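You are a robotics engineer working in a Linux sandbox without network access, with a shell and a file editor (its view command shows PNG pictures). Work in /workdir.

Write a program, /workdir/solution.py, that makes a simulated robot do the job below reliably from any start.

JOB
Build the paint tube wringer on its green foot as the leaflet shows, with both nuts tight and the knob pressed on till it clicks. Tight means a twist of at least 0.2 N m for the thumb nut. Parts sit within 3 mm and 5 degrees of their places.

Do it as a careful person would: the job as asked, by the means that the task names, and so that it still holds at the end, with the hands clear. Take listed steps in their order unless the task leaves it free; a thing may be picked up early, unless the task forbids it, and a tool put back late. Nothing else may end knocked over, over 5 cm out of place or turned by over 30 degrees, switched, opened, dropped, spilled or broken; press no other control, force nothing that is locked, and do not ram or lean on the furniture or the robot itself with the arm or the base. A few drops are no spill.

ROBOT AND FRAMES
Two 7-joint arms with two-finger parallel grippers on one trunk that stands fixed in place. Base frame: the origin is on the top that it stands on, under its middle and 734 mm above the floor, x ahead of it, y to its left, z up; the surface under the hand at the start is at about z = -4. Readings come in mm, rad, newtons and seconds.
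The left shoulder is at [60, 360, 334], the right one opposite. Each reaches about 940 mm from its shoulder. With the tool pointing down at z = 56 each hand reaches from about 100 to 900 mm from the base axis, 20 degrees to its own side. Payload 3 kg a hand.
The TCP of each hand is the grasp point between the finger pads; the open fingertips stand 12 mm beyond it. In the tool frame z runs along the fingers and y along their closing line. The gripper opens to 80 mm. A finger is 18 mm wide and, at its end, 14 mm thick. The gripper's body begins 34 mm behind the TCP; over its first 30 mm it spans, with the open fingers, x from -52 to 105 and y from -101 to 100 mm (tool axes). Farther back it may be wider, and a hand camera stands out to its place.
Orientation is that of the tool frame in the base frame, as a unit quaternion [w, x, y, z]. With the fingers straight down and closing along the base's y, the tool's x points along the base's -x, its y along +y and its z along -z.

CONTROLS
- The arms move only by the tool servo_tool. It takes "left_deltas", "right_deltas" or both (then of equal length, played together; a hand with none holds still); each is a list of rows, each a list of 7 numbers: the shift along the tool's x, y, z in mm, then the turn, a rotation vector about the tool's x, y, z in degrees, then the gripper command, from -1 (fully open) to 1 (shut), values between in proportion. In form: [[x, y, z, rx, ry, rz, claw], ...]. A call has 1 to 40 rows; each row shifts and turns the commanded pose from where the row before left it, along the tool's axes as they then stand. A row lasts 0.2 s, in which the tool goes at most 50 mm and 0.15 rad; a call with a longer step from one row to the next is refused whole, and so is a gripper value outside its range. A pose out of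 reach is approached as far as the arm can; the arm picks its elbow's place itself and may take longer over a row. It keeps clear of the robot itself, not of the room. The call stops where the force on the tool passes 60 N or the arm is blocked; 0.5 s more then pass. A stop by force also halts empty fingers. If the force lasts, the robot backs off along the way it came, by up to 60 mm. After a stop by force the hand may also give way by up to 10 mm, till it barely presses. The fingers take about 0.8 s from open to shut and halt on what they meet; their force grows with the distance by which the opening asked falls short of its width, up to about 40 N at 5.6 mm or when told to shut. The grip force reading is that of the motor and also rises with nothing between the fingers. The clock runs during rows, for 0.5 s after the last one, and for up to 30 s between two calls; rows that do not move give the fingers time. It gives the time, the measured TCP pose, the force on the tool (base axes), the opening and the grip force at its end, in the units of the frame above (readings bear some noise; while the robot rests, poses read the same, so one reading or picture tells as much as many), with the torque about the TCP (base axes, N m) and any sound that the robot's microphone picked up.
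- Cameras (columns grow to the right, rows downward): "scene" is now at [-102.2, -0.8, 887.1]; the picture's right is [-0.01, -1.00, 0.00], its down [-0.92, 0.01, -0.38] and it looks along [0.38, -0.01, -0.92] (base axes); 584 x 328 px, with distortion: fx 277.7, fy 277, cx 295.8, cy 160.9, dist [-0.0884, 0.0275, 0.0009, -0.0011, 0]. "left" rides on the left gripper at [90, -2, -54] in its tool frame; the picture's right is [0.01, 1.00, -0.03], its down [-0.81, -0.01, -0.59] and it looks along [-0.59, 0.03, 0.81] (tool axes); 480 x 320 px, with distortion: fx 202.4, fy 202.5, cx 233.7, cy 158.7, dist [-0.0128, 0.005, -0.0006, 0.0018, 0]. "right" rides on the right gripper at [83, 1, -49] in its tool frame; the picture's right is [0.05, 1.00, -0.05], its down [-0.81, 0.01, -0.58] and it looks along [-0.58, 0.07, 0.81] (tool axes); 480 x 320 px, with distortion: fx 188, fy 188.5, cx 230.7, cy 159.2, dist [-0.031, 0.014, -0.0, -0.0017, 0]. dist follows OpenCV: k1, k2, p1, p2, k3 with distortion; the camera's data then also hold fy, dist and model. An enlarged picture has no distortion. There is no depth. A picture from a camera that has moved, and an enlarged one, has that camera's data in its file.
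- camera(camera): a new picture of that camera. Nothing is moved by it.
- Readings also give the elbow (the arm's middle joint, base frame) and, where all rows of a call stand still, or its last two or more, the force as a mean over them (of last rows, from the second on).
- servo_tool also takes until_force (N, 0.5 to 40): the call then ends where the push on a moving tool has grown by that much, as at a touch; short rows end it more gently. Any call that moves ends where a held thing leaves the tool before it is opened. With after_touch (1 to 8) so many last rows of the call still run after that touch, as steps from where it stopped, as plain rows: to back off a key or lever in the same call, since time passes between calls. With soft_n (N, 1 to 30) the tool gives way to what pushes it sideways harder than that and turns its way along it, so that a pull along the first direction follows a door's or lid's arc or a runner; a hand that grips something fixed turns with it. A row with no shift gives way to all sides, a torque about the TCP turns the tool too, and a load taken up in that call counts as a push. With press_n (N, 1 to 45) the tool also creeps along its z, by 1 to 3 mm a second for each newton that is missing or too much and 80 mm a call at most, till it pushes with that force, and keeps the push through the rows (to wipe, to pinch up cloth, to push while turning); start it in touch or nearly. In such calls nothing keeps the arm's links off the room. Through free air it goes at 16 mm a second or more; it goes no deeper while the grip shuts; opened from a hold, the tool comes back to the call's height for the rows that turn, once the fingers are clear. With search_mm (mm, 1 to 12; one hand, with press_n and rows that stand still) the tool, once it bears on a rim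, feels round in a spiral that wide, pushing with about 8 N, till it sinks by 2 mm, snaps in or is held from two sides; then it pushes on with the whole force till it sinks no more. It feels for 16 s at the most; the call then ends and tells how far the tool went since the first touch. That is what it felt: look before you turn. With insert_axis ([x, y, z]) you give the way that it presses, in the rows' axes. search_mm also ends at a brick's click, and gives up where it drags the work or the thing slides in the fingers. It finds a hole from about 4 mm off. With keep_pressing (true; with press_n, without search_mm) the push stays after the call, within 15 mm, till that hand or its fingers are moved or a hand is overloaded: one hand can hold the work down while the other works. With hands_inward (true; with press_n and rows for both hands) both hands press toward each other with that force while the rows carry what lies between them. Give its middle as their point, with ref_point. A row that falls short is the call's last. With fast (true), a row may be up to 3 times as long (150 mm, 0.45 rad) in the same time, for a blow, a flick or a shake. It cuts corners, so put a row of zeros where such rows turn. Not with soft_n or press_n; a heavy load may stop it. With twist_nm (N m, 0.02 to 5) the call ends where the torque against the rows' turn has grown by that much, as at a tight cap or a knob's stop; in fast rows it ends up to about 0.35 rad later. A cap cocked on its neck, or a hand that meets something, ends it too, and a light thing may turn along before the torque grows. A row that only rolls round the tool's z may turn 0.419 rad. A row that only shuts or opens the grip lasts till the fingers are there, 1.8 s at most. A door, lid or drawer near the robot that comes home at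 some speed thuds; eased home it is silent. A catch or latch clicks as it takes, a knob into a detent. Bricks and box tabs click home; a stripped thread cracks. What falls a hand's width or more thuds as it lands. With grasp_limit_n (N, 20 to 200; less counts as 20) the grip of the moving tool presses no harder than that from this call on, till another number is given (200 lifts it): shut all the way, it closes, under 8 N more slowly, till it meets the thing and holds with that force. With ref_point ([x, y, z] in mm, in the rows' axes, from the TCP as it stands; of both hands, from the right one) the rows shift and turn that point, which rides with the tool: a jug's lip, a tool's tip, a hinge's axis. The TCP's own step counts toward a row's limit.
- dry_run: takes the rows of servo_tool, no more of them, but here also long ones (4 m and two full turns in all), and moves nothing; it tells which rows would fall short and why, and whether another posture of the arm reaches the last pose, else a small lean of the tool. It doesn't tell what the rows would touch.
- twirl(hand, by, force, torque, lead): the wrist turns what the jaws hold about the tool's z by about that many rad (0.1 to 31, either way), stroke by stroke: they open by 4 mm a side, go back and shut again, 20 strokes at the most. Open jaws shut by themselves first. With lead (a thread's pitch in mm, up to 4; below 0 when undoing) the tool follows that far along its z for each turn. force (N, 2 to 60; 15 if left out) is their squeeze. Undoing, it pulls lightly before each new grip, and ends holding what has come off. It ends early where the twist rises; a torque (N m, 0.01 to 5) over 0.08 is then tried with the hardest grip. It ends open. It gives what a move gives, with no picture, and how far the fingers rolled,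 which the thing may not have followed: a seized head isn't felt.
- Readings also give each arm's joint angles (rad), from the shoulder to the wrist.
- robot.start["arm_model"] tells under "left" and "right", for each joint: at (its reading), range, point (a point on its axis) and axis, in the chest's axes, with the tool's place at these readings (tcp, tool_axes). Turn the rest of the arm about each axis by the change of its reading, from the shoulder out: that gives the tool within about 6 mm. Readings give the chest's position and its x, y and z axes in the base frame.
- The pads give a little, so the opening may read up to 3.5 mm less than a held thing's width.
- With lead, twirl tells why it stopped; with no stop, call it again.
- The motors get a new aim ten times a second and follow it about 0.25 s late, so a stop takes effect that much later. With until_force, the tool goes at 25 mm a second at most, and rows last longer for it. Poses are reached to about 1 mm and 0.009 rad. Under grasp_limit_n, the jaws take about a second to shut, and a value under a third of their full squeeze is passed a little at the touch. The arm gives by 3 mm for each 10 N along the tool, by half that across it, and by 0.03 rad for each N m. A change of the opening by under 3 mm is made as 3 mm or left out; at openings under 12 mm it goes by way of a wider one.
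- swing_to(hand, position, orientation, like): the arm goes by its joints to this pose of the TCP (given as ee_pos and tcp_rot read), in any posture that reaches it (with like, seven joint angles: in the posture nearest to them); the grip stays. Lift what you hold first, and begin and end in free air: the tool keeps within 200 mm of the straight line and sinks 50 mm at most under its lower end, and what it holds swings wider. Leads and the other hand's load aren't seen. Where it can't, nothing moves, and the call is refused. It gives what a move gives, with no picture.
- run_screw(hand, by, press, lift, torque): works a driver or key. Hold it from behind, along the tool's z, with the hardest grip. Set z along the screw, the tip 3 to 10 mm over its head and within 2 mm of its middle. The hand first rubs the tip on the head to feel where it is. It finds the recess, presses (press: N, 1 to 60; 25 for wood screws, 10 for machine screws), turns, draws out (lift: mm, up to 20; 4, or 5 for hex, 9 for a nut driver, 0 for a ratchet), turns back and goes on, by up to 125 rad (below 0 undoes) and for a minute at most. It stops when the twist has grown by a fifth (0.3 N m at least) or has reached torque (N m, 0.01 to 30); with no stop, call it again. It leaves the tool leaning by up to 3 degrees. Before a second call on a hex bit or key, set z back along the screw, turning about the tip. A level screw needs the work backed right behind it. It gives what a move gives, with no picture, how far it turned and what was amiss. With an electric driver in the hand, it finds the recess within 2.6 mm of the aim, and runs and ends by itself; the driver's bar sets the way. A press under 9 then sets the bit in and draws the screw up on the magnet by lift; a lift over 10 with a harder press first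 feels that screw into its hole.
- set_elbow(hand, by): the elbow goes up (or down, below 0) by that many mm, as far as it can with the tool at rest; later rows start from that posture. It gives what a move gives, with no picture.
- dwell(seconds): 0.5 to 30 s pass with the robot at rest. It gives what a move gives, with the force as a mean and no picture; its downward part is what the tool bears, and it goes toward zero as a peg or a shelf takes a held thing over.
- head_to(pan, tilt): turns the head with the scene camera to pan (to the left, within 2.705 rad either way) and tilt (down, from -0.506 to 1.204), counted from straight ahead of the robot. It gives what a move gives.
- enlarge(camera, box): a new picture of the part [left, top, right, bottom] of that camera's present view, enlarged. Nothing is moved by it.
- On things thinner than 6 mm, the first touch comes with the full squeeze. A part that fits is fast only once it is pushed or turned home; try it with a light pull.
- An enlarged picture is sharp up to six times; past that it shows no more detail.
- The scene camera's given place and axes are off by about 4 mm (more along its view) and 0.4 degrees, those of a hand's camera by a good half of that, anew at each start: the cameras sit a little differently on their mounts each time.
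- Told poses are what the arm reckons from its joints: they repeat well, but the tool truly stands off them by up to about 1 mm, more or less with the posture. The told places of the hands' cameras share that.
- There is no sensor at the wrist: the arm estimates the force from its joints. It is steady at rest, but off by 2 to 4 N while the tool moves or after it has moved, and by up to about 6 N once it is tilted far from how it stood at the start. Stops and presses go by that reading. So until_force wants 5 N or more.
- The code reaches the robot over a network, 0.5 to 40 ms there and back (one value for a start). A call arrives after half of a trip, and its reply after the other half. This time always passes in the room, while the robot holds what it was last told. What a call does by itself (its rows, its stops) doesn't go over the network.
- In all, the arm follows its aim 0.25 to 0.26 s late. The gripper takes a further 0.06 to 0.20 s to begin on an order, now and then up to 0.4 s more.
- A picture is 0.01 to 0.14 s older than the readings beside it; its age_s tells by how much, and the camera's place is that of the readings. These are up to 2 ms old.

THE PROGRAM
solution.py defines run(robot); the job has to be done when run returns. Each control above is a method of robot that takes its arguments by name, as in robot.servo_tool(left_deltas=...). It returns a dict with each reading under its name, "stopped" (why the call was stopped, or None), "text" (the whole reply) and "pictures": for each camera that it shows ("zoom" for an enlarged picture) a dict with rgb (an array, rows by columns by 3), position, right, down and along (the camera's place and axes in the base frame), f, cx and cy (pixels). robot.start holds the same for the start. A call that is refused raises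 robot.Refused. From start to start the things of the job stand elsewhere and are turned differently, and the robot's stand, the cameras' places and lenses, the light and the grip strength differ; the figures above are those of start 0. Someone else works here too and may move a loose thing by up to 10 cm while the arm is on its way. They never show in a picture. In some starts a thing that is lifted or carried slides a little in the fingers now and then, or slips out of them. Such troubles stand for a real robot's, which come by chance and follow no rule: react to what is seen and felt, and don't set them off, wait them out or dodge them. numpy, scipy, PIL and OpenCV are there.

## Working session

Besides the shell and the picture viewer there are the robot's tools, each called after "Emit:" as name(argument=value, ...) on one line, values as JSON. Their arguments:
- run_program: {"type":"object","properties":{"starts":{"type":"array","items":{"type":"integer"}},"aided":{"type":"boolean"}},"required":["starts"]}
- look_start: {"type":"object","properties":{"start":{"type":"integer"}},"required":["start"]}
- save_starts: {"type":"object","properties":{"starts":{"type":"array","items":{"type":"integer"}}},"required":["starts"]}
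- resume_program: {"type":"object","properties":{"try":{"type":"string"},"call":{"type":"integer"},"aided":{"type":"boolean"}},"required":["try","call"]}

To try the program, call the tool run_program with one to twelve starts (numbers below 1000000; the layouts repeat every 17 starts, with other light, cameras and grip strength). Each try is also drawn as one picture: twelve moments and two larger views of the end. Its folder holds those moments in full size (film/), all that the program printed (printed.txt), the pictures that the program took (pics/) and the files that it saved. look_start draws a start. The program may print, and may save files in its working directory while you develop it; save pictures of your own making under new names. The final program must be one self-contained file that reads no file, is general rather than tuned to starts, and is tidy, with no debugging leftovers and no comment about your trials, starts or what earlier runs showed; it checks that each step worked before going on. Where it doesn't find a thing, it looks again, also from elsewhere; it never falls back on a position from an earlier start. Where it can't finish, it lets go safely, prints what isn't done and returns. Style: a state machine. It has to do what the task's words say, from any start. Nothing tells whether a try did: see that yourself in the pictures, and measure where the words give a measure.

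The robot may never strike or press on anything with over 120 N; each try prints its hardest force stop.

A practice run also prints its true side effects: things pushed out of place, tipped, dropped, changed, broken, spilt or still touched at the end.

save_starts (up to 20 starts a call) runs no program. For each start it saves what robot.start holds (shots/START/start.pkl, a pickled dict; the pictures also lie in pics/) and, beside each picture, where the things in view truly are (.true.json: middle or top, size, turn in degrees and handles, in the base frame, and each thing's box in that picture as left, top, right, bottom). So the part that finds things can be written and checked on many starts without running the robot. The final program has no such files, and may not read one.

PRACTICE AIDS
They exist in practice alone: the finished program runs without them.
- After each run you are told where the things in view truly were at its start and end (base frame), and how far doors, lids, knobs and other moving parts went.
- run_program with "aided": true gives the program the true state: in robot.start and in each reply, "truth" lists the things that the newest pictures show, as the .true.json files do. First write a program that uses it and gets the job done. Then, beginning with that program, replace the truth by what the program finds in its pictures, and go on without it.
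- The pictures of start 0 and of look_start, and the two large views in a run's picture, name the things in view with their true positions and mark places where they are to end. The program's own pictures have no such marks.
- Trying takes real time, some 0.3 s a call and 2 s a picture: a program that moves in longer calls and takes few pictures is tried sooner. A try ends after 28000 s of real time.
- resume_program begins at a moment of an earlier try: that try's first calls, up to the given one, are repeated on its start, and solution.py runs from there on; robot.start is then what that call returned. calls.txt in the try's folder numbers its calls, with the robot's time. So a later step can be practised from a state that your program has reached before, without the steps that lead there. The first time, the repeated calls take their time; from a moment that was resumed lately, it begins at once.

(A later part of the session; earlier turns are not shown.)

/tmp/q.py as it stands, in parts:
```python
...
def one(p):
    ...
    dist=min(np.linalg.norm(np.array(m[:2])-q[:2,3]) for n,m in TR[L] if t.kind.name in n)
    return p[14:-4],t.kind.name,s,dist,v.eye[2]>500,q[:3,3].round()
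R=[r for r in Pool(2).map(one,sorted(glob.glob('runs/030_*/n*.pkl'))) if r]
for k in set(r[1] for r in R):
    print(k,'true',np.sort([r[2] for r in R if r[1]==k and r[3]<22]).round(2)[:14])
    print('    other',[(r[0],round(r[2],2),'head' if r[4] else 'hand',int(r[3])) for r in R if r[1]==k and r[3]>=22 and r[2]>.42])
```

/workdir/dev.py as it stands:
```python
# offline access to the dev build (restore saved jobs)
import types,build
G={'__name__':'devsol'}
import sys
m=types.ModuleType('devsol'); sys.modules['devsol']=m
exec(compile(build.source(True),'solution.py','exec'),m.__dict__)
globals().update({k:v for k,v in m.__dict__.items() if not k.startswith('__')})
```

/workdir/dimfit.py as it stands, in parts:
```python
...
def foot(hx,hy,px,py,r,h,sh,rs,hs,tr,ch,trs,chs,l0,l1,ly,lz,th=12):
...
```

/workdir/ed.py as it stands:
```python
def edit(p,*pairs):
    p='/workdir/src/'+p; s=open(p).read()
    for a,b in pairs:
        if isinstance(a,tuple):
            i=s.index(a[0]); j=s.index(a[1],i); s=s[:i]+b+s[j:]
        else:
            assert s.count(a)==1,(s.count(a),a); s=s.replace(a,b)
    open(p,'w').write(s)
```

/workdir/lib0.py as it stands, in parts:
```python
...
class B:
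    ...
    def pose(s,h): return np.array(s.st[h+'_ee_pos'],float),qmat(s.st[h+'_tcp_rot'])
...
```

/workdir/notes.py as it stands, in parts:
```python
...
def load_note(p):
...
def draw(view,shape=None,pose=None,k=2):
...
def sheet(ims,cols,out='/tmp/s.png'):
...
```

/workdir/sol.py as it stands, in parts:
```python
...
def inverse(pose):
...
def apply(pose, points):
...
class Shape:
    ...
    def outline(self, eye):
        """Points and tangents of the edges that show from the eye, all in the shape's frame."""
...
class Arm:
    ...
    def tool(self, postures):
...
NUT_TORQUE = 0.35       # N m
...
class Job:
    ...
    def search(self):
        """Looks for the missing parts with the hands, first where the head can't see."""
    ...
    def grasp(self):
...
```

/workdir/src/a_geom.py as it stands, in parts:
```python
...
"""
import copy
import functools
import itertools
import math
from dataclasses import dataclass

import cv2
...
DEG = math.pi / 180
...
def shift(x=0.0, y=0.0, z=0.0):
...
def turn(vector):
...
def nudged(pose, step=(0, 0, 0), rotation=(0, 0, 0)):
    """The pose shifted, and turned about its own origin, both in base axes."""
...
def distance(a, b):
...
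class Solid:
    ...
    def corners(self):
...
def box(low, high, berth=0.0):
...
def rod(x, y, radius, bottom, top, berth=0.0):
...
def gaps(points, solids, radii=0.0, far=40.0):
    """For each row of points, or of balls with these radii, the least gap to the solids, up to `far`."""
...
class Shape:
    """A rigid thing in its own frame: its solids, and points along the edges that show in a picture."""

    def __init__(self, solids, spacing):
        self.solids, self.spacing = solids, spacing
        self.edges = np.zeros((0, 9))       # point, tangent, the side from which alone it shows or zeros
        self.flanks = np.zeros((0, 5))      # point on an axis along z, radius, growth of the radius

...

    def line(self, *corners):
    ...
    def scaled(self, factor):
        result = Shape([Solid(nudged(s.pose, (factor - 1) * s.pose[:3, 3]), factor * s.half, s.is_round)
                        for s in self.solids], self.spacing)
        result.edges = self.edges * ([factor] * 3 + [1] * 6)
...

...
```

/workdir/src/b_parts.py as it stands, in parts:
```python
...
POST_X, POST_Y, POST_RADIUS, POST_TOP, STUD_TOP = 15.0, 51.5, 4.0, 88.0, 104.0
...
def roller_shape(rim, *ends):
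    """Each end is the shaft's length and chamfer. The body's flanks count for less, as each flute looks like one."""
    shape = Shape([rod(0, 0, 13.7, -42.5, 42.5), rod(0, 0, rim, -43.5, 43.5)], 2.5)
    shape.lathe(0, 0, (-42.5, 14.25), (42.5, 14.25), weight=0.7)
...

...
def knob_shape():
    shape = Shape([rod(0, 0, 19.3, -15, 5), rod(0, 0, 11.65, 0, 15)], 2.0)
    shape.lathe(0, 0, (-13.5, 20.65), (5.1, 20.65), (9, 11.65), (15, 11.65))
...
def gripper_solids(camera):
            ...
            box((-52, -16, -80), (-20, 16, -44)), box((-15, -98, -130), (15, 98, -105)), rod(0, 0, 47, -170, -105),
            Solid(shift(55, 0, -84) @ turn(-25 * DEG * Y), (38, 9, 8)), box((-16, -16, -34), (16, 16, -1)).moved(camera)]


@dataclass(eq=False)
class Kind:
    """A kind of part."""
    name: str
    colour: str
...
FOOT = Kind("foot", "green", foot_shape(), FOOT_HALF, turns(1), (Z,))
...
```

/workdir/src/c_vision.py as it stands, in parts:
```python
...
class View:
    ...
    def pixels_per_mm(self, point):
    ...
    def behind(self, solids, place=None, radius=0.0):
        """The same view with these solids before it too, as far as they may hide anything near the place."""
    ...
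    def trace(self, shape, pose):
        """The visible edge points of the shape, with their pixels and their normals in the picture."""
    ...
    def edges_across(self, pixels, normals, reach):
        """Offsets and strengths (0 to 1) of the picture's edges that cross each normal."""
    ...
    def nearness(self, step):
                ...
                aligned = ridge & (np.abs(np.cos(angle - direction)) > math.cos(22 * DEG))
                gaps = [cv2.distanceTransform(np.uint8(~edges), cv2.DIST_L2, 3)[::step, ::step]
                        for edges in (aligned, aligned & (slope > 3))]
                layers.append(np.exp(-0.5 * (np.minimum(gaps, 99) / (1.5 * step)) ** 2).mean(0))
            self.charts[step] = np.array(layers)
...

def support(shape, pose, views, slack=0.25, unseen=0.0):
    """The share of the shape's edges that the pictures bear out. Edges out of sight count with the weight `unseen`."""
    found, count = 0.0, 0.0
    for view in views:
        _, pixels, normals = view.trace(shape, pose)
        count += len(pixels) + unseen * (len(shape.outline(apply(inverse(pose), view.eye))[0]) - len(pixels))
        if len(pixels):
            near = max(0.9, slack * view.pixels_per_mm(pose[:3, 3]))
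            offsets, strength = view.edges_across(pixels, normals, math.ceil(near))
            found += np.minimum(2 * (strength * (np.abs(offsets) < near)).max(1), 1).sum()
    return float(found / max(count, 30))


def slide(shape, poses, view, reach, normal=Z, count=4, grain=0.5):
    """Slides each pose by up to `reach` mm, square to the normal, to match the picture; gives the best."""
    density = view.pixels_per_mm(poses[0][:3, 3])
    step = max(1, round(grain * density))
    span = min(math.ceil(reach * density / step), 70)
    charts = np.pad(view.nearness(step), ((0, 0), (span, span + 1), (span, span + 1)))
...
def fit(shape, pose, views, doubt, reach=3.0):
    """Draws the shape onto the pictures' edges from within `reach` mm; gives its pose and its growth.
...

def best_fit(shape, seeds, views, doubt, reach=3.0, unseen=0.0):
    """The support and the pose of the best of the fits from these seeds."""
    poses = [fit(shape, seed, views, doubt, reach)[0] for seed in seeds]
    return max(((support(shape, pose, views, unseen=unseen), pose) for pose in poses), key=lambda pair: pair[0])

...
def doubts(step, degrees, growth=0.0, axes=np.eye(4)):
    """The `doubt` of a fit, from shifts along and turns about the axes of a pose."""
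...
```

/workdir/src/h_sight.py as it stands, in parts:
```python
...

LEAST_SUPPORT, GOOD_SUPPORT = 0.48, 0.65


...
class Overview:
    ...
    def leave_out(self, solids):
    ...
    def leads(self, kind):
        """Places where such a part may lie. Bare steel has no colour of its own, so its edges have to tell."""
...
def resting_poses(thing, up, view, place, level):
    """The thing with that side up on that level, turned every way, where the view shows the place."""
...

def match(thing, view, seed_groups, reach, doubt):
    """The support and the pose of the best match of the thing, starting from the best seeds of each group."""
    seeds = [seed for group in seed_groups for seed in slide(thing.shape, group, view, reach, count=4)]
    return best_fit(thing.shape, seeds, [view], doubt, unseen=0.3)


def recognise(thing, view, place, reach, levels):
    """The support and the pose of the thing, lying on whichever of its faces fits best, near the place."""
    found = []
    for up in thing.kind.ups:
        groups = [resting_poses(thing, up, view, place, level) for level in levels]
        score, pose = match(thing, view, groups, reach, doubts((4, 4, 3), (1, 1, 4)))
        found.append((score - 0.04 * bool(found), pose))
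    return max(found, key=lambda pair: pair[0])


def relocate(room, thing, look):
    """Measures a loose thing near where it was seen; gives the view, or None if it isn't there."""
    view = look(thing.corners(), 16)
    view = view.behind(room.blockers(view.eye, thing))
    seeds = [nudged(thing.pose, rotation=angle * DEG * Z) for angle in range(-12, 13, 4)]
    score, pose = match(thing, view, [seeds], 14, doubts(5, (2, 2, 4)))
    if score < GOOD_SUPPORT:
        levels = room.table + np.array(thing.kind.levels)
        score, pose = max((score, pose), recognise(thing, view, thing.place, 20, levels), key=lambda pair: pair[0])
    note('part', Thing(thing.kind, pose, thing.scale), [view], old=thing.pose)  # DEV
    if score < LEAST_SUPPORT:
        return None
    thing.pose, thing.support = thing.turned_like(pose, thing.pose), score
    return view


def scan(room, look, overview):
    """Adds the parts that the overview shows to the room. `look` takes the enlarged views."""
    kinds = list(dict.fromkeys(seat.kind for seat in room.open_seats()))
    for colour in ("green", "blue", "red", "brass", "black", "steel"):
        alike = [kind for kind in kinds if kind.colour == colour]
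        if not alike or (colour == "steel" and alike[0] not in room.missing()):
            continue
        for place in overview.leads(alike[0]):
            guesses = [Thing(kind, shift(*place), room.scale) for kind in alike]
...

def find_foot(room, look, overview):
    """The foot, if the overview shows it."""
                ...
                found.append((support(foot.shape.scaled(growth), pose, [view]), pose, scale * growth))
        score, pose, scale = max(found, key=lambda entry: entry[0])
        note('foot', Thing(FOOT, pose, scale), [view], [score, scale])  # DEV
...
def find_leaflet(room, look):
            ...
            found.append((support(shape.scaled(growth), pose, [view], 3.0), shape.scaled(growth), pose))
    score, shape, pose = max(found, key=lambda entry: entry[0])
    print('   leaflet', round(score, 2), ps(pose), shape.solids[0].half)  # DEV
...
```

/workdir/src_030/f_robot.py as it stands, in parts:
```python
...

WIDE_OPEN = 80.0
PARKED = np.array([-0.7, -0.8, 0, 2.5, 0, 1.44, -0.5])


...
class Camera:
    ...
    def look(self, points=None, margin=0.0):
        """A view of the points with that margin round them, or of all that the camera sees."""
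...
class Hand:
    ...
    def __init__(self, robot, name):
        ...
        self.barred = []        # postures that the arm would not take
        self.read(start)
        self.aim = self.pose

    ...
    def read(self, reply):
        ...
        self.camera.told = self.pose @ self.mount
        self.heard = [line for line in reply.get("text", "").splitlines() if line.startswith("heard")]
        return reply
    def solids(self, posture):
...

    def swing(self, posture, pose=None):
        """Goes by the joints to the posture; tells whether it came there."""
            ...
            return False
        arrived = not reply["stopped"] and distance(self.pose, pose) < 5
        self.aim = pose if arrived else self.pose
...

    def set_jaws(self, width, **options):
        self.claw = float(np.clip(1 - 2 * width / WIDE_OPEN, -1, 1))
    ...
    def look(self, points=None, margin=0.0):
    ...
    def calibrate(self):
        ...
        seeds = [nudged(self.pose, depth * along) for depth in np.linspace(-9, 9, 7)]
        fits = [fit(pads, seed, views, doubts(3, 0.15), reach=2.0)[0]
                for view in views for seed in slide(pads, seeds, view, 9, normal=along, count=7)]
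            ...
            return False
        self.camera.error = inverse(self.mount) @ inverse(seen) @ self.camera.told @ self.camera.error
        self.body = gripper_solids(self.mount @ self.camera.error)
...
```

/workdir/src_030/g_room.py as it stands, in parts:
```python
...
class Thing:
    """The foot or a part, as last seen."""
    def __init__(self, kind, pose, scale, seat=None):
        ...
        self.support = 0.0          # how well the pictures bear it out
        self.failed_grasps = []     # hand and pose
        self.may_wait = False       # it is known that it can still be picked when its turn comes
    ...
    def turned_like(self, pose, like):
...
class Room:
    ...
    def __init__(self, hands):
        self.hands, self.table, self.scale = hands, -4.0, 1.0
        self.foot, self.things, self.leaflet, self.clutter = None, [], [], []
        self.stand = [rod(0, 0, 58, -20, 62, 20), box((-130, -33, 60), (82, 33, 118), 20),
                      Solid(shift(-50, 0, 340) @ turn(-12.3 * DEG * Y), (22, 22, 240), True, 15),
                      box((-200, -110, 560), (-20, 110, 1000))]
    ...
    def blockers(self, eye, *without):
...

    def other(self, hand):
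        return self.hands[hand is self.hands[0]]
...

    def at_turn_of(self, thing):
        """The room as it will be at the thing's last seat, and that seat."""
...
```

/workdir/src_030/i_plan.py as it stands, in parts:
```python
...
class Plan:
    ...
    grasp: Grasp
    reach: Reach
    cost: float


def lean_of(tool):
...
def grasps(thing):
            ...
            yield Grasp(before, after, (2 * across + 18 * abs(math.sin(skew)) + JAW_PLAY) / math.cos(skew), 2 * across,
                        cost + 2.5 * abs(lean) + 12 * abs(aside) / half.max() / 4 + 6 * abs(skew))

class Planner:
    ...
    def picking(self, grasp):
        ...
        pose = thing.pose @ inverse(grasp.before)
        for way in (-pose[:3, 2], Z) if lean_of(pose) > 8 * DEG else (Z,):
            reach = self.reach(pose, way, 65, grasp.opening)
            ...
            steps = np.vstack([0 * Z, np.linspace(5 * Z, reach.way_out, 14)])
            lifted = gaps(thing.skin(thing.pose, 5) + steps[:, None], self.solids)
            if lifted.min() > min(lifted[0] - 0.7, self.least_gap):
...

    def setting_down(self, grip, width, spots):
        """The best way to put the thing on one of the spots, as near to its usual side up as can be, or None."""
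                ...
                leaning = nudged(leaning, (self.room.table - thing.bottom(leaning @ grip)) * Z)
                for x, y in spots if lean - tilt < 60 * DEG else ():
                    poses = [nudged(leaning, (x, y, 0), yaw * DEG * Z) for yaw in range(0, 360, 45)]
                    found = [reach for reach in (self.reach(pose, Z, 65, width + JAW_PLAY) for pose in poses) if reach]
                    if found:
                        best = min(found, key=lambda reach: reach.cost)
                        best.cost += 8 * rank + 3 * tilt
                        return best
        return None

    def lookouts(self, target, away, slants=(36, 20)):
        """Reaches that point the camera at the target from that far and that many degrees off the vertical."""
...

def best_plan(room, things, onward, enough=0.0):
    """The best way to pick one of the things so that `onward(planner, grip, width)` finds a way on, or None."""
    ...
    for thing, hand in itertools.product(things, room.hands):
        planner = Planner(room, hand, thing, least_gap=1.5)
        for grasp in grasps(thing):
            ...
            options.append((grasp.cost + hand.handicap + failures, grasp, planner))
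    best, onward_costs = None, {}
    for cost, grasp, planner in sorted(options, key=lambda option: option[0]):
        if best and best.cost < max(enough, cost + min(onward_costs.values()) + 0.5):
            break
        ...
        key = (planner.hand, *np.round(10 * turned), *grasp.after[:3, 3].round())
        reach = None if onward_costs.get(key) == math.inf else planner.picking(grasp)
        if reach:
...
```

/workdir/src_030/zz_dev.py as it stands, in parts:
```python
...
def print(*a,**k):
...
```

View /tmp/s.png

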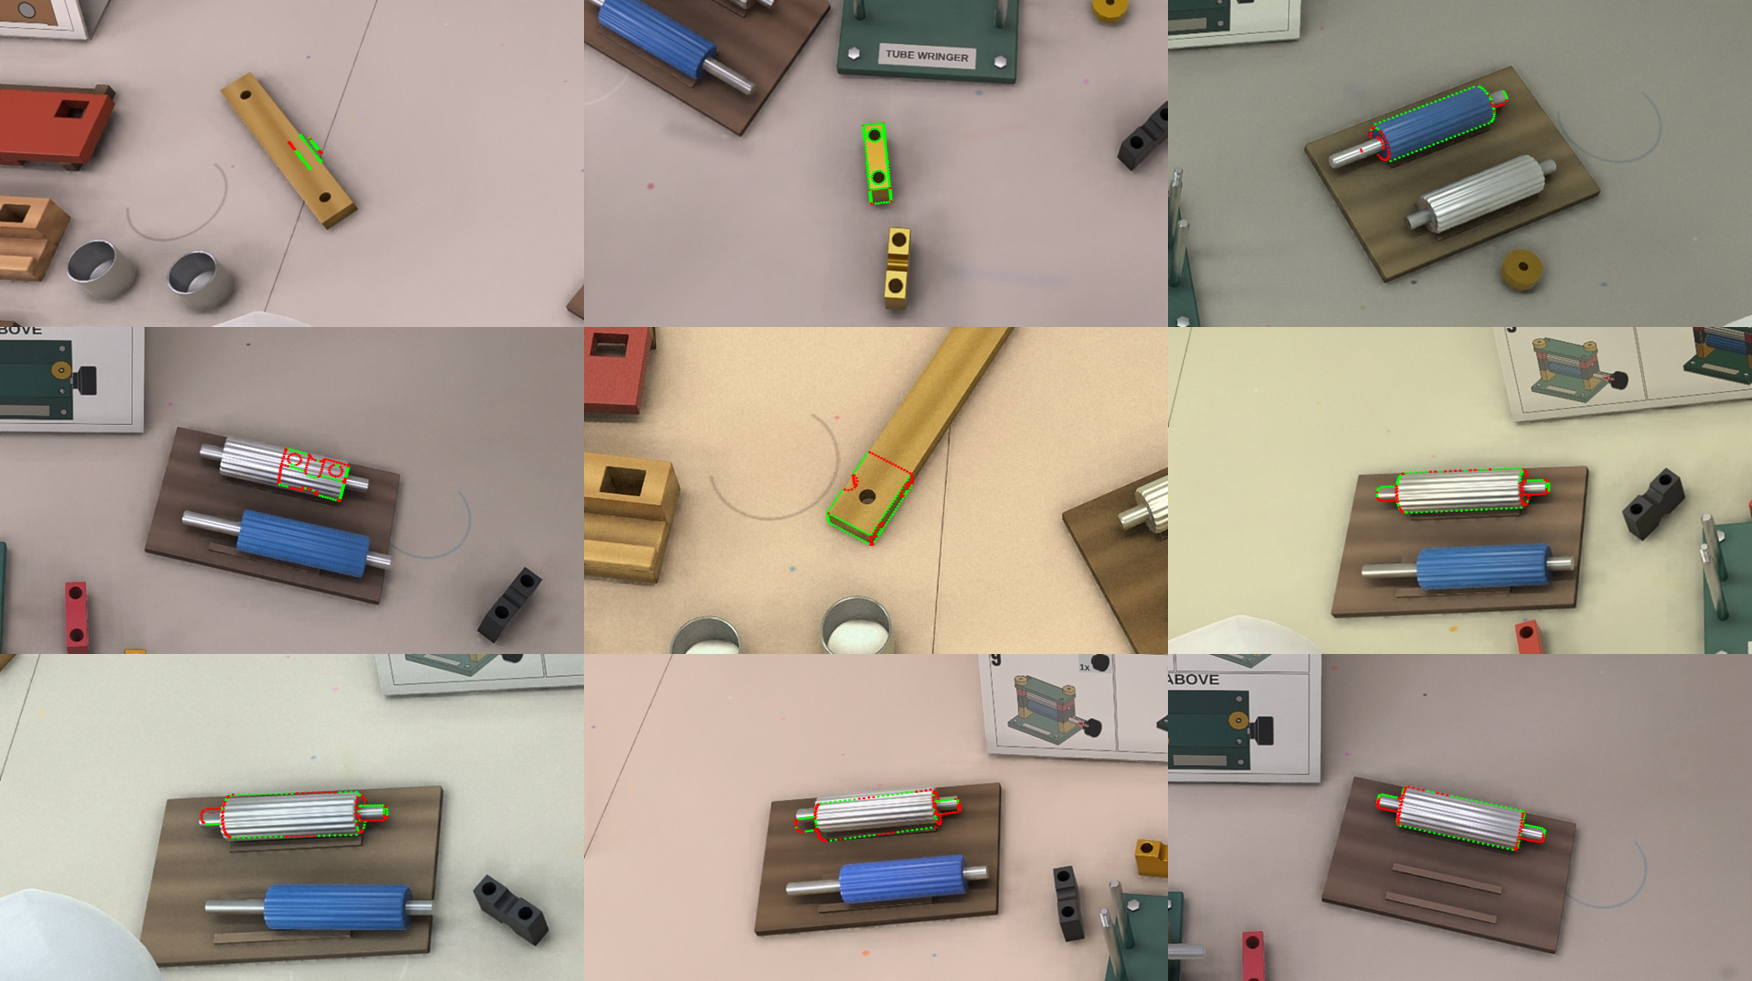

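```bash
cd /workdir; python3 - <<'EOF'
from ed import edit
edit('c_vision.py',
(("def support(","def slide("),'''def support(shape, pose, views, slack=0.25, unseen=0.0):
    """The share of the shape's edges that the pictures bear out, with edges along and across it counting alike.

    Edges that are out of sight count as missing, with the weight `unseen`.
    """
    found, due = np.zeros((2, 2)), np.eye(2)
    for view in views:
        _, pixels, normals = view.trace(shape, pose)
        hidden = len(shape.outline(apply(inverse(pose), view.eye))[0]) - len(pixels)
        due += normals.T @ normals + np.eye(2) * max(unseen * hidden, 25 - len(pixels)) / 2
        if len(pixels):
            near = max(0.9, slack * view.pixels_per_mm(pose[:3, 3]))
            offsets, strength = view.edges_across(pixels, normals, math.ceil(near))
            found += normals.T * np.minimum(2 * (strength * (np.abs(offsets) < near)).max(1), 1) @ normals
    return float(np.trace(np.linalg.solve(due, found)) / 2)


'''))
EOF
python3 build.py; sed -i 's/r\[1\]==k and r\[3\]<22\]/r[1]==k and r[3]<22 and r[6]]/; s/q\[:3,3\].round()$/q[:3,3].round(),len(v.trace(t.shape,q)[0])>.8*len(t.shape.outline(apply(inverse(q),v.eye))[0])/; s/r\[2\]>.42/r[2]>.36/' /tmp/q.py; OMP_NUM_THREADS=1 python3 - < /tmp/q.py;  OMP_NUM_THREADS=1 python3 - < /tmp/h.py; OMP_NUM_THREADS=1 python3 - < /tmp/p.py | cut -c1-140
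```

```text
knob true [0.58 0.6  0.61 0.64 0.64 0.65 0.68 0.69 0.7  0.7  0.72]
    other [('13/n011', 0.37, 'head', 601), ('8/n023', 0.37, 'head', 931), ('8/n031', 0.4, 'head', 931)]
drive roller true [0.54 0.58 0.62 0.63 0.64 0.65 0.68 0.71 0.75 0.77 0.77 0.82]
    other []
spacer block true [0.74 0.81 0.81 0.81 0.82 0.83 0.84 0.84 0.84 0.85 0.85 0.86 0.87 0.87]
    other [('14/n017', 0.49, 'head', 165), ('19/n081', 0.8, 'hand', 72)]
top roller true [0.5  0.52 0.55 0.55 0.61 0.62 0.63 0.68 0.72 0.72 0.73 0.76]
    other [('12/n020', 0.65, 'head', 62), ('8/n015', 0.36, 'head', 385)]
top block true [0.83 0.83 0.84 0.85 0.87 0.88 0.88 0.89 0.89 0.89 0.89 0.9  0.9  0.9 ]
    other []
thumb nut true [0.78 0.84 0.84 0.85 0.87 0.87 0.88 0.88 0.88 0.89 0.89 0.89 0.89 0.9 ]
    other [('8/n011', 0.42, 'head', 622)]
brass saddle true [0.75 0.79 0.79 0.79 0.79 0.8  0.8  0.8  0.81 0.82 0.83 0.83 0.83 0.86]
    other [('19/n015', 0.52, 'head', 365), ('19/n042', 0.52, 'head', 365), ('19/n045', 0.78, 'hand', 23), ('8/n030', 0.9, 'head', 68)]
bridge plate true [0.85 0.85 0.87 0.88 0.93 0.94 0.96 0.96 0.96 0.98 0.98]
    other [('19/n150', 0.76, 'head', 391)]
top roller [0.44 0.46 0.55 0.63] [0.48 0.49 0.56 0.65]
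drive roller [0.33 0.43 0.57 0.66] [0.41 0.52 0.59 0.69]
10/n049 drive rol 0.52 0.55 [ 0.2 -0.6  2.8] [0. 3. 1.] 1.1s
11/n071 top rolle 0.46 0.48 [ 0.1 -0.  -0. ] [0. 0. 0.] 1.8s
11/n073 top rolle 0.49 0.54 [ 3.  -0.6  4.6] [ -0. -14.   1.] 1.7s
14/n043 drive rol 0.51 0.65 [-1.6  0.   0.6] [-0. -0.  0.] 1.1s
14/n082 top rolle 0.48 0.48 [ 0.1  0.  -0. ] [ 0.  0. -0.] 1.5s
16/n048 drive rol 0.44 0.76 [ 0.9 -0.  -3.3] [ 0. -3.  0.] 2.0s
16/n049 drive rol 0.42 0.73 [ 1.   0.8 -3. ] [-0. -2. -1.] 1.8s
16/n051 drive rol 0.56 0.63 [ 0.8  0.3 -0.9] [-0. -0. -0.] 1.7s
19/n070 drive rol 0.44 0.57 [-2.  -0.1  0. ] [0. 0. 0.] 2.1s
19/n072 drive rol 0.51 0.47 [-1.6 -0.3  2.2] [-0.  1.  0.] 2.0s
19/n106 top rolle 0.47 0.49 [-0.1 -0.   0.1] [-0. -0.  0.] 1.0s
19/n107 top rolle 0.49 0.50 [ 0. -0.  0.] [ 0. -0.  0.] 1.9s
19/n109 top rolle 0.44 0.49 [0.9 0.3 4. ] [-0.  6. -1.] 1.9s
7/n045 drive rol 0.50 0.50 [-0.   0.1  0. ] [-0.  0. -0.] 1.5s
8/n069 drive rol 0.41 0.28 [-6.1  0.2  6.8] [ 0. -2.  2.] 2.0s
8/n070 drive rol 0.33 0.53 [ 0.6 -1.3  2.9] [0. 3. 1.] 1.8s
8/n073 drive rol 0.37 0.59 [-0.2 -1.2  1.9] [0. 1. 1.] 2.0s
9/n071 top rolle 0.50 0.50 [-0.1 -0.   0.1] [ 0. -0.  0.] 1.5s
9/n073 top rolle 0.45 0.49 [-1.3  0.8  2.8] [-0.  2. -1.] 1.4s
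thumb nut sup [0.68 0.93] [-0.6 -0.3 -0.2  0.5  0.5  0.9  0.9  0.9  1.   1.1  1.2  1.2  1.5  1.7  1.8  2.   2.4  2.5  2.7  2.7  2.8]
brass saddle sup [0.62 0.82] [-1.3 -1.  -0.7 -0.5 -0.4 -0.2  0.   0.1  0.6  0.7  0.8  0.8  1.   1.1  1.1  1.2  1.3  1.4  1.5  1.5  1.5  1.7 
drive roller sup [0.49 0.66] [ 7.2  7.8  7.8  7.8  7.9  8.1  8.3  8.6  8.7  8.7  9.   9.1  9.2 10. ]
top block sup [0.57 0.82] [-0.8 -0.7 -0.2 -0.   0.4  0.5  0.6  0.6  0.8  0.9  1.2  1.5  1.5  1.7  1.7  1.9  1.9  2.1  2.3  2.3  2.4  2.4  2.
top roller sup [0.48 0.64] [7.1 7.5 7.8 7.9 7.9 8.1 8.5 8.5 8.6 8.7 9.3 9.4]
knob sup [0.56 0.58] [ 8.6  8.8  8.9  9.8  9.9 10.6 11.  11.2 12. ]
bridge plate sup [0.79 0.88] [ 1.7 16.5 17.4 17.8 18.4 18.9 19.3 19.3 19.4 19.7 19.9 20.9]
spacer block sup [0.58 0.83] [-0.4 -0.1  0.2  0.8  0.8  1.   1.   1.2  1.2  1.4  1.5  1.5  1.6  1.6  1.6  1.6  1.7  1.8  1.9  2.   2.1  2.2 
10/n048 drive roller 0.70 8.3 [-0.22  2.34 -1.34]
10/n058 spacer block 0.70 -0.1 [0.5  0.33 1.59]
12/n048 drive roller 0.70 9.1 [-0.63  0.22  1.46]
13/n070 top roller 0.66 8.7 [ 0.79  2.18 -1.73]
14/n042 drive roller 0.67 7.2 [-0.58 -2.56 -1.96]
16/n047 drive roller 0.69 7.8 [1.38 1.41 4.03]
19/n059 brass saddle 0.72 2.2 [-0.15  0.06  1.92]
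19/n105 top roller 0.59 9.4 [-0.78  1.56 -1.16]
22/n044 drive roller 0.73 9.0 [ 0.09  1.06 -1.6 ]
7/n043 drive roller 0.49 7.8 [ 0.18 -0.72 -2.51]
7/n067 top roller 0.69 7.1 [-0.22  1.34 -1.52]
8/n043 brass saddle 0.64 2.8 [1.6  0.04 0.58]
```

```bash
cd /workdir
for f in runs/02[89]_*/log.txt runs/030_*/log.txt; do awk -v f=$f '/^\[/{st=$0} /left the tool|slipped out/{print f, st, $1,$2}' $f; done | cut -c1-120; grep -h Hitch runs/02[89]_*/log.txt runs/030_*/log.txt | sort | uniq -c | sort -rn
```

```text
runs/029_start2/log.txt [374 509s] grasp STOP servo_tool
runs/029_start2/log.txt [426 556s] carry STOP swing_to
runs/030_start19/log.txt [104 190s] grasp STOP servo_tool
runs/030_start19/log.txt [111 197s] carry Hitch: the
runs/030_start19/log.txt [236 554s] carry STOP swing_to
runs/030_start19/log.txt [503 904s] carry STOP swing_to
runs/030_start8/log.txt [75 74s] carry STOP swing_to
     93 Hitch: the arm did not go the planned way.
     12 Hitch: the left top block caught on its way down.
     11 Hitch: the hand can't stand upright over the left thumb nut.
     11 Hitch: no hand can get at the thumb nut.
     11 Hitch: no hand can get at the drive roller.
     10 Hitch: no hand can get at the knob.
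      7 Hitch: the hand was stopped on its way.
      7 Hitch: the drive roller needs another grasp.
      4 Hitch: the foot could not be measured.
      4 Hitch: the drive roller caught on its way down.
      4 Hitch: the brass saddle needs another grasp.
      3 Hitch: the top block sits badly in the fingers.
      2 Hitch: the right top block caught on its way down.
      2 Hitch: the left spacer block caught on its way down.
      2 Hitch: the jaws missed the drive roller.
      1 Hitch: the top roller needs another grasp.
      1 Hitch: the top roller is not where it was.
      1 Hitch: the top block needs another grasp.
      1 Hitch: the top block is not where it was.
      1 Hitch: the spacer block is not where it was.
      1 Hitch: the right thumb nut did not go over its stud.
      1 Hitch: the left brass saddle caught on its way down.
      1 Hitch: the bridge plate sits badly in the fingers.
      1 Hitch: the bridge plate needs another grasp.
      1 Hitch: the brass saddle slipped out of the fingers.
```

```bash
cd /workdir; python3 - <<'EOF'
from ed import edit
edit('a_geom.py',
("import copy\n","import contextlib\nimport copy\n"),("import math\n","import math\nimport re\n"),
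('''    """A rigid thing in its own frame: its solids, and points along the edges that show in a picture."""

    def __init__(self, solids, spacing):
        self.solids, self.spacing = solids, spacing
''','''    """A rigid thing in its own frame: its solids, and points along the edges that show in a picture."""

    def __init__(self, solids, spacing, clarity=1.0):
        self.solids, self.spacing = solids, spacing
        self.clarity = clarity              # under 1 where flutes or a shine blur the edges
'''),
("for s in self.solids], self.spacing)","for s in self.solids], self.spacing, self.clarity)"))
edit('b_parts.py',
("rod(0, 0, rim, -43.5, 43.5)], 2.5)","rod(0, 0, rim, -43.5, 43.5)], 2.5, clarity=0.75)"),
("rod(0, 0, 11.65, 0, 15)], 2.0)","rod(0, 0, 11.65, 0, 15)], 2.0, clarity=0.75)"),
("(38, 9, 8)), box((-16","(38, 9, 8)),\n            box((-16"))
edit('c_vision.py',
("np.linalg.solve(due, found)) / 2)","np.linalg.solve(due, found)) / 2 / shape.clarity)"),
("gaps = [cv2.distanceTransform(np.uint8(~edges), cv2.DIST_L2, 3)[::step, ::step]","away = [cv2.distanceTransform(np.uint8(~edges), cv2.DIST_L2, 3)[::step, ::step]"),
("np.minimum(gaps, 99)","np.minimum(away, 99)"),
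("def best_fit(",'''def best_of(sightings):
    """The sighting with the most support. A sighting is a support and a pose."""
    return max(sightings, key=lambda sighting: sighting[0])


def best_fit('''),
('''    """The support and the pose of the best of the fits from these seeds."""''','''    """The best sighting among the fits from these seeds."""'''),
("return max(((support(shape, pose, views, unseen=unseen), pose) for pose in poses), key=lambda pair: pair[0])","return best_of((support(shape, pose, views, unseen=unseen), pose) for pose in poses)"))
edit('f_robot.py',
("        self.read(start)\n","        self.clicked = False    # a click has been heard\n        self.read(start)\n"),
('''        self.heard = [line for line in reply.get("text", "").splitlines() if line.startswith("heard")]''','''        self.clicked |= bool(re.search(r"^heard.*(snap|click)", reply.get("text", ""), re.MULTILINE))'''),
(("    def swing(","        arrived = not reply[\"stopped\"] and distance(self.pose, pose)"),'''    def swing(self, posture, pose=None, halvings=3):
        """Goes by the joints to the posture, in shorter steps if need be; tells whether it came there."""
        pose = self.arm.tool(posture[None])[0] if pose is None else pose
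        x, y, z, w = Rotation.from_matrix(pose[:3, :3]).as_quat().tolist()
        try:
            reply = self.read(self.robot.swing_to(hand=self.name, position=pose[:3, 3].tolist(),
                                                  orientation=[w, x, y, z], like=posture.tolist()))
        except self.robot.Refused:
            print('   from', self.posture, 'to', posture, pose[:3, 3].round())  # DEV
            return (halvings > 0 and self.swing((self.posture + posture) / 2, None, halvings - 1)
                    and self.swing(posture, pose, halvings - 1))
'''),
("    def set_jaws(",'''    def twirl(self, angle, squeeze):
        """Screws the nut between the jaws on, or off; tells why that stopped, if it did."""
        reply = self.read(self.robot.twirl(hand=self.name, by=angle, lead=math.copysign(THREAD_PITCH, angle),
                                           force=squeeze, torque=NUT_TORQUE))
        self.aim = self.pose
        print('   twirl', [l for l in reply['text'].split('\\n') if 'roll' in l], self.width)  # DEV
        return reply["stopped"]

    def set_jaws('''),
("WIDE_OPEN = 80.0\n","WIDE_OPEN = 80.0\nTHREAD_PITCH, NUT_TORQUE, LEAST_TORQUE = 1.0, 0.35, 0.25    # mm, N m, N m\n"),
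(("        fits = [fit(pads","        self.camera.error = "),'''        seeds = [seed for view in views for seed in slide(pads, seeds, view, 9, normal=along, count=7)]
        score, seen = best_fit(pads, seeds, views, doubts(3, 0.15), reach=2.0)
        print('   pads', round(score, 2), views[0].rgb.mean().round())  # DEV
        if score < 0.65:
            return False
'''))
edit('g_room.py',
("        self.failed_grasps = []","        self.way = None             # if it is stuck on the posts or the shaft, the way that it comes off\n        self.failed_grasps = []"),
("        self.foot, self.things, self.leaflet, self.clutter = None, [], [], []\n","        self.foot, self.things, self.leaflet, self.clutter = None, [], [], []\n        self.decoys = []            # what the head took for a part, but a hand did not\n"),
("    def other(self, hand):",'''    def levels(self, kind, place):
        """The heights on which such a part may rest at the place, the likeliest first."""
        on_foot = gaps(np.array([*place[:2], self.table]), self.foot.solids()) < 3
        return [self.foot.place[2]] * int(on_foot) + [self.table + level for level in kind.levels]

    def other(self, hand):'''),
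("    def at_turn_of(",'''    def with_moved(self, thing, pose):
        """The room as it would be with the thing at that pose, and the thing there."""
        room, moved = copy.copy(self), Thing(thing.kind, pose, thing.scale)
        room.things = [moved if other is thing else other for other in self.things]
        return room, moved

    def at_turn_of('''))
edit('h_sight.py',
("LEAST_SUPPORT, GOOD_SUPPORT = 0.48, 0.65\n","""LEAST_SUPPORT = 0.48    # for a thing where it is expected
FAIR_SUPPORT = 0.6      # for a new thing
GOOD_SUPPORT = 0.75     # past this, no other pose is tried
"""),
(("def match(","def find_foot"),'''def match(thing, view, seed_groups, reach, doubt):
    """The best sighting of the thing, starting from the best seeds of each group."""
    seeds = [seed for group in seed_groups for seed in slide(thing.shape, group, view, reach, count=4)]
    return best_fit(thing.shape, seeds, [view], doubt, unseen=0.3)


def recognise(thing, view, place, reach, levels):
    """The best sighting of the thing near the place, on whichever face, or else leaning on something."""
    found = []
    for up in thing.kind.ups:
        groups = [resting_poses(thing, up, view, place, level) for level in levels]
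        score, pose = match(thing, view, groups, reach, doubts((4, 4, 3), (1, 1, 4)))
        found.append((score - 0.04 * bool(found), pose))
    if 0.3 < best_of(found)[0] < GOOD_SUPPORT:
        tilts = DEG * np.array(list(itertools.product(range(-21, 22, 7), range(-21, 22, 7), (-7, 0, 7))))
        groups = [[nudged(pose, 4 * Z, tilt) for tilt in tilts] for _, pose in found]
        score, pose = match(thing, view, groups, 8, doubts(4, 5))
        found.append((score - 0.1, pose))
    return best_of(found)


def relocate(room, thing, look):
    """Measures a loose thing near where it was seen; gives the view, or None if it isn't there."""
    view = look(thing.corners(), 16)
    view = view.behind(room.blockers(view.eye, thing))
    seeds = [[nudged(thing.pose, rise * Z, angle * DEG * Z) for angle in range(-12, 13, 3)] for rise in (-5, 0, 5)]
    score, pose = match(thing, view, seeds, 14, doubts(5, (2, 2, 4)))
    if score < GOOD_SUPPORT:
        other_score, other_pose = recognise(thing, view, thing.place, 20, room.levels(thing.kind, thing.place))
        score, pose = best_of([(score, pose), (other_score - 0.06, other_pose)])
    note('part', Thing(thing.kind, pose, thing.scale), [view], score, thing.pose)  # DEV
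    if score < LEAST_SUPPORT:
        return None
    thing.pose, thing.support = thing.turned_like(pose, thing.pose), score
    return view


def locate_held(thing, tool, view):
    """The best sighting of a held thing, which may have slid or turned between the pads."""
    doubt = doubts((1.5, 0.5, 1.5), (1, 4, 1), axes=tool)
    best = best_fit(thing.shape, [thing.pose], [view], doubt)
    pads = tool @ shift(z=PAD_MIDDLE)
    for step in (2.0, 5.0):
        if best[0] < GOOD_SUPPORT:
            angles = [angle for angle in step * np.arange(-9, 10) / thing.radius if abs(angle) < 0.2 * step]
            seeds = [pads @ shift(step * x, 0, step * z) @ turn(angle * Y) @ inverse(pads) @ thing.pose
                     for x in range(-3, 4) for z in range(-3, 4) for angle in angles]
            seeds = slide(thing.shape, seeds, view, step / 2, normal=view.pose[:3, 2], count=10)
            score, pose = best_fit(thing.shape, seeds, [view], doubt, reach=2.0)
            best = best_of([best, (score - 0.04 - 0.02 * step, pose)])
    return best


def scan(room, look, overview):
    """Adds the parts that the overview shows to the room. `look` takes the enlarged views."""
    kinds = list(dict.fromkeys(seat.kind for seat in room.open_seats()))
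    for colour in ("blue", "red", "brass", "black", "green", "steel"):
        alike = [kind for kind in kinds if kind.colour == colour]
        if colour == FOOT.colour:
            overview.leave_out(room.foot.solids())
        if not alike or (colour == "steel" and alike[0] not in room.missing()):
            continue
        for place in overview.leads(alike[0]):
            guesses = [Thing(kind, shift(*place), room.scale) for kind in alike]
            radius = max(guess.radius for guess in guesses)
            view = look(place, 1.3 * radius + 10)
            view = view.behind(room.blockers(view.eye), place, 2 * radius)
            for guess in guesses:
                levels = room.levels(guess.kind, place)[:1 if view.eye[2] > 500 else None]
                guess.support, guess.pose = recognise(guess, view, place, 6 + 0.4 * radius, levels)
            best = max(guesses, key=lambda guess: guess.support)
            note('scan_'+colour, best, [view], [guess.support for guess in guesses])  # DEV
            if best.support > FAIR_SUPPORT and all(gaps(best.place, thing.solids()) > 3 for thing in room.things):
                room.things.append(best)
                overview.leave_out(best.solids())
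    for kind in kinds:
        for thing in sorted(room.loose(kind), key=lambda thing: -thing.support)[room.needs(kind):]:
            if thing.support < GOOD_SUPPORT:
                room.things.remove(thing)


'''),
("score, pose, scale = max(found, key=lambda entry: entry[0])","score, pose, scale = best_of(found)"),
("score, shape, pose = max(found, key=lambda entry: entry[0])","score, shape, pose = best_of(found)"))
edit('i_plan.py',
("    reach: Reach\n    cost: float\n","    reach: Reach\n    onward: Reach\n    cost: float\n"),
("@dataclass\nclass Plan:\n",'@dataclass\nclass Plan:\n    """How a hand comes to a thing, takes it and brings it on."""\n'),
("12 * abs(aside) / half.max() / 4","3 * abs(aside) / half.max()"),
(("        for way in (-pose[:3, 2], Z) if","            lifted = "),'''        lift, length = (Z, 65) if thing.way is None else (thing.way, STUD_TOP + HOVER)
        for way in (-pose[:3, 2], lift) if lean_of(pose) > 8 * DEG and thing.way is None else (lift,):
            reach = self.reach(pose, way, length, grasp.opening)
            if not reach:
                continue
            steps = np.vstack([0 * lift, np.linspace(5 * lift, reach.way_out, 14)])
'''),
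("    def setting_down(",'''    def twirling(self, seat):
        """The best way to stand upright over a nut with room to roll to and fro, or None."""
        place = self.room.goal(seat)[:3, 3] + TWIRL_HEIGHT * Z
        poses = [shift(*place) @ turn(yaw * DEG * Z) @ turn(math.pi * X) for yaw in range(0, 360, 20)]
        found = [reach for reach in (self.reach(pose, Z, 40, NUT_OPENING) for pose in poses) if reach]
        for reach in found:
            rolled = [reach.pose @ turn(angle * DEG * Z) for angle in (-50, -25, 25, 50)]
            reach.cost += max(0.0, 15 - self.tool_gap(rolled, NUT_OPENING)) / 2
        return min(found, key=lambda reach: reach.cost, default=None)

    def setting_down('''),
(("                for x, y in spots if lean","        return None\n\n    def lookouts"),'''                poses = [nudged(leaning, (x, y, 0), yaw * DEG * Z)
                         for x, y in spots for yaw in range(0, 360, 45) if lean - tilt < 60 * DEG]
                found = [reach for reach in (self.reach(pose, Z, 65, width + JAW_PLAY) for pose in poses) if reach]
                if found:
                    least = min(reach.cost for reach in found)
                    best = next(reach for reach in found if reach.cost < least + 1)
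                    best.cost += 8 * rank + 3 * tilt
                    return best
'''),
("LEANS = ","TWIRL_HEIGHT = 10.0  # of the TCP over a seated nut's middle: the pads reach the nut all the way down its thread\nNUT_OPENING = 38.0\nLEANS = "),
("def best_plan(room, things, onward, enough=0.0):","def best_plan(room, things, onward, least_gap, enough=0.0):"),
("planner = Planner(room, hand, thing, least_gap=1.5)","planner = Planner(room, hand, thing, least_gap)"),
("    best, onward_costs = None, {}\n","    best, ways_on = None, {}\n"),
("cost + min(onward_costs.values()) + 0.5):","cost + min(way.cost for way in ways_on.values() if way) + 0.5):"),
(("        reach = None if onward_costs","    return best"),'''        reach = planner.picking(grasp) if ways_on.get(key, True) else None
        if reach and key not in ways_on:
            ways_on[key] = onward(planner, grasp.after, grasp.width)
        if reach and ways_on[key]:
            total = cost + reach.cost + ways_on[key].cost
            if not best or total < best.cost:
                best = Plan(planner.hand, planner.thing, grasp, reach, ways_on[key], total)
'''))
EOF
tail -22 src/i_plan.py
```

```text
    options = []
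    for thing, hand in itertools.product(things, room.hands):
        planner = Planner(room, hand, thing, least_gap)
        for grasp in grasps(thing):
            pose = thing.pose @ inverse(grasp.before)
            failures = sum(1 + 4 * (angle_between(pose, failed) < 25 * DEG)
                           for by, failed in thing.failed_grasps if by is hand)
            options.append((grasp.cost + hand.handicap + failures, grasp, planner))
    best, ways_on = None, {}
    for cost, grasp, planner in sorted(options, key=lambda option: option[0]):
        if best and best.cost < max(enough, cost + min(way.cost for way in ways_on.values() if way) + 0.5):
            break
        turned = grasp.after[:3, 2] if planner.thing.kind.is_round else grasp.after[:3, :3].ravel()
        key = (planner.hand, *np.round(10 * turned), *grasp.after[:3, 3].round())
        reach = planner.picking(grasp) if ways_on.get(key, True) else None
        if reach and key not in ways_on:
            ways_on[key] = onward(planner, grasp.after, grasp.width)
        if reach and ways_on[key]:
            total = cost + reach.cost + ways_on[key].cost
            if not best or total < best.cost:
                best = Plan(planner.hand, planner.thing, grasp, reach, ways_on[key], total)
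    return best
```

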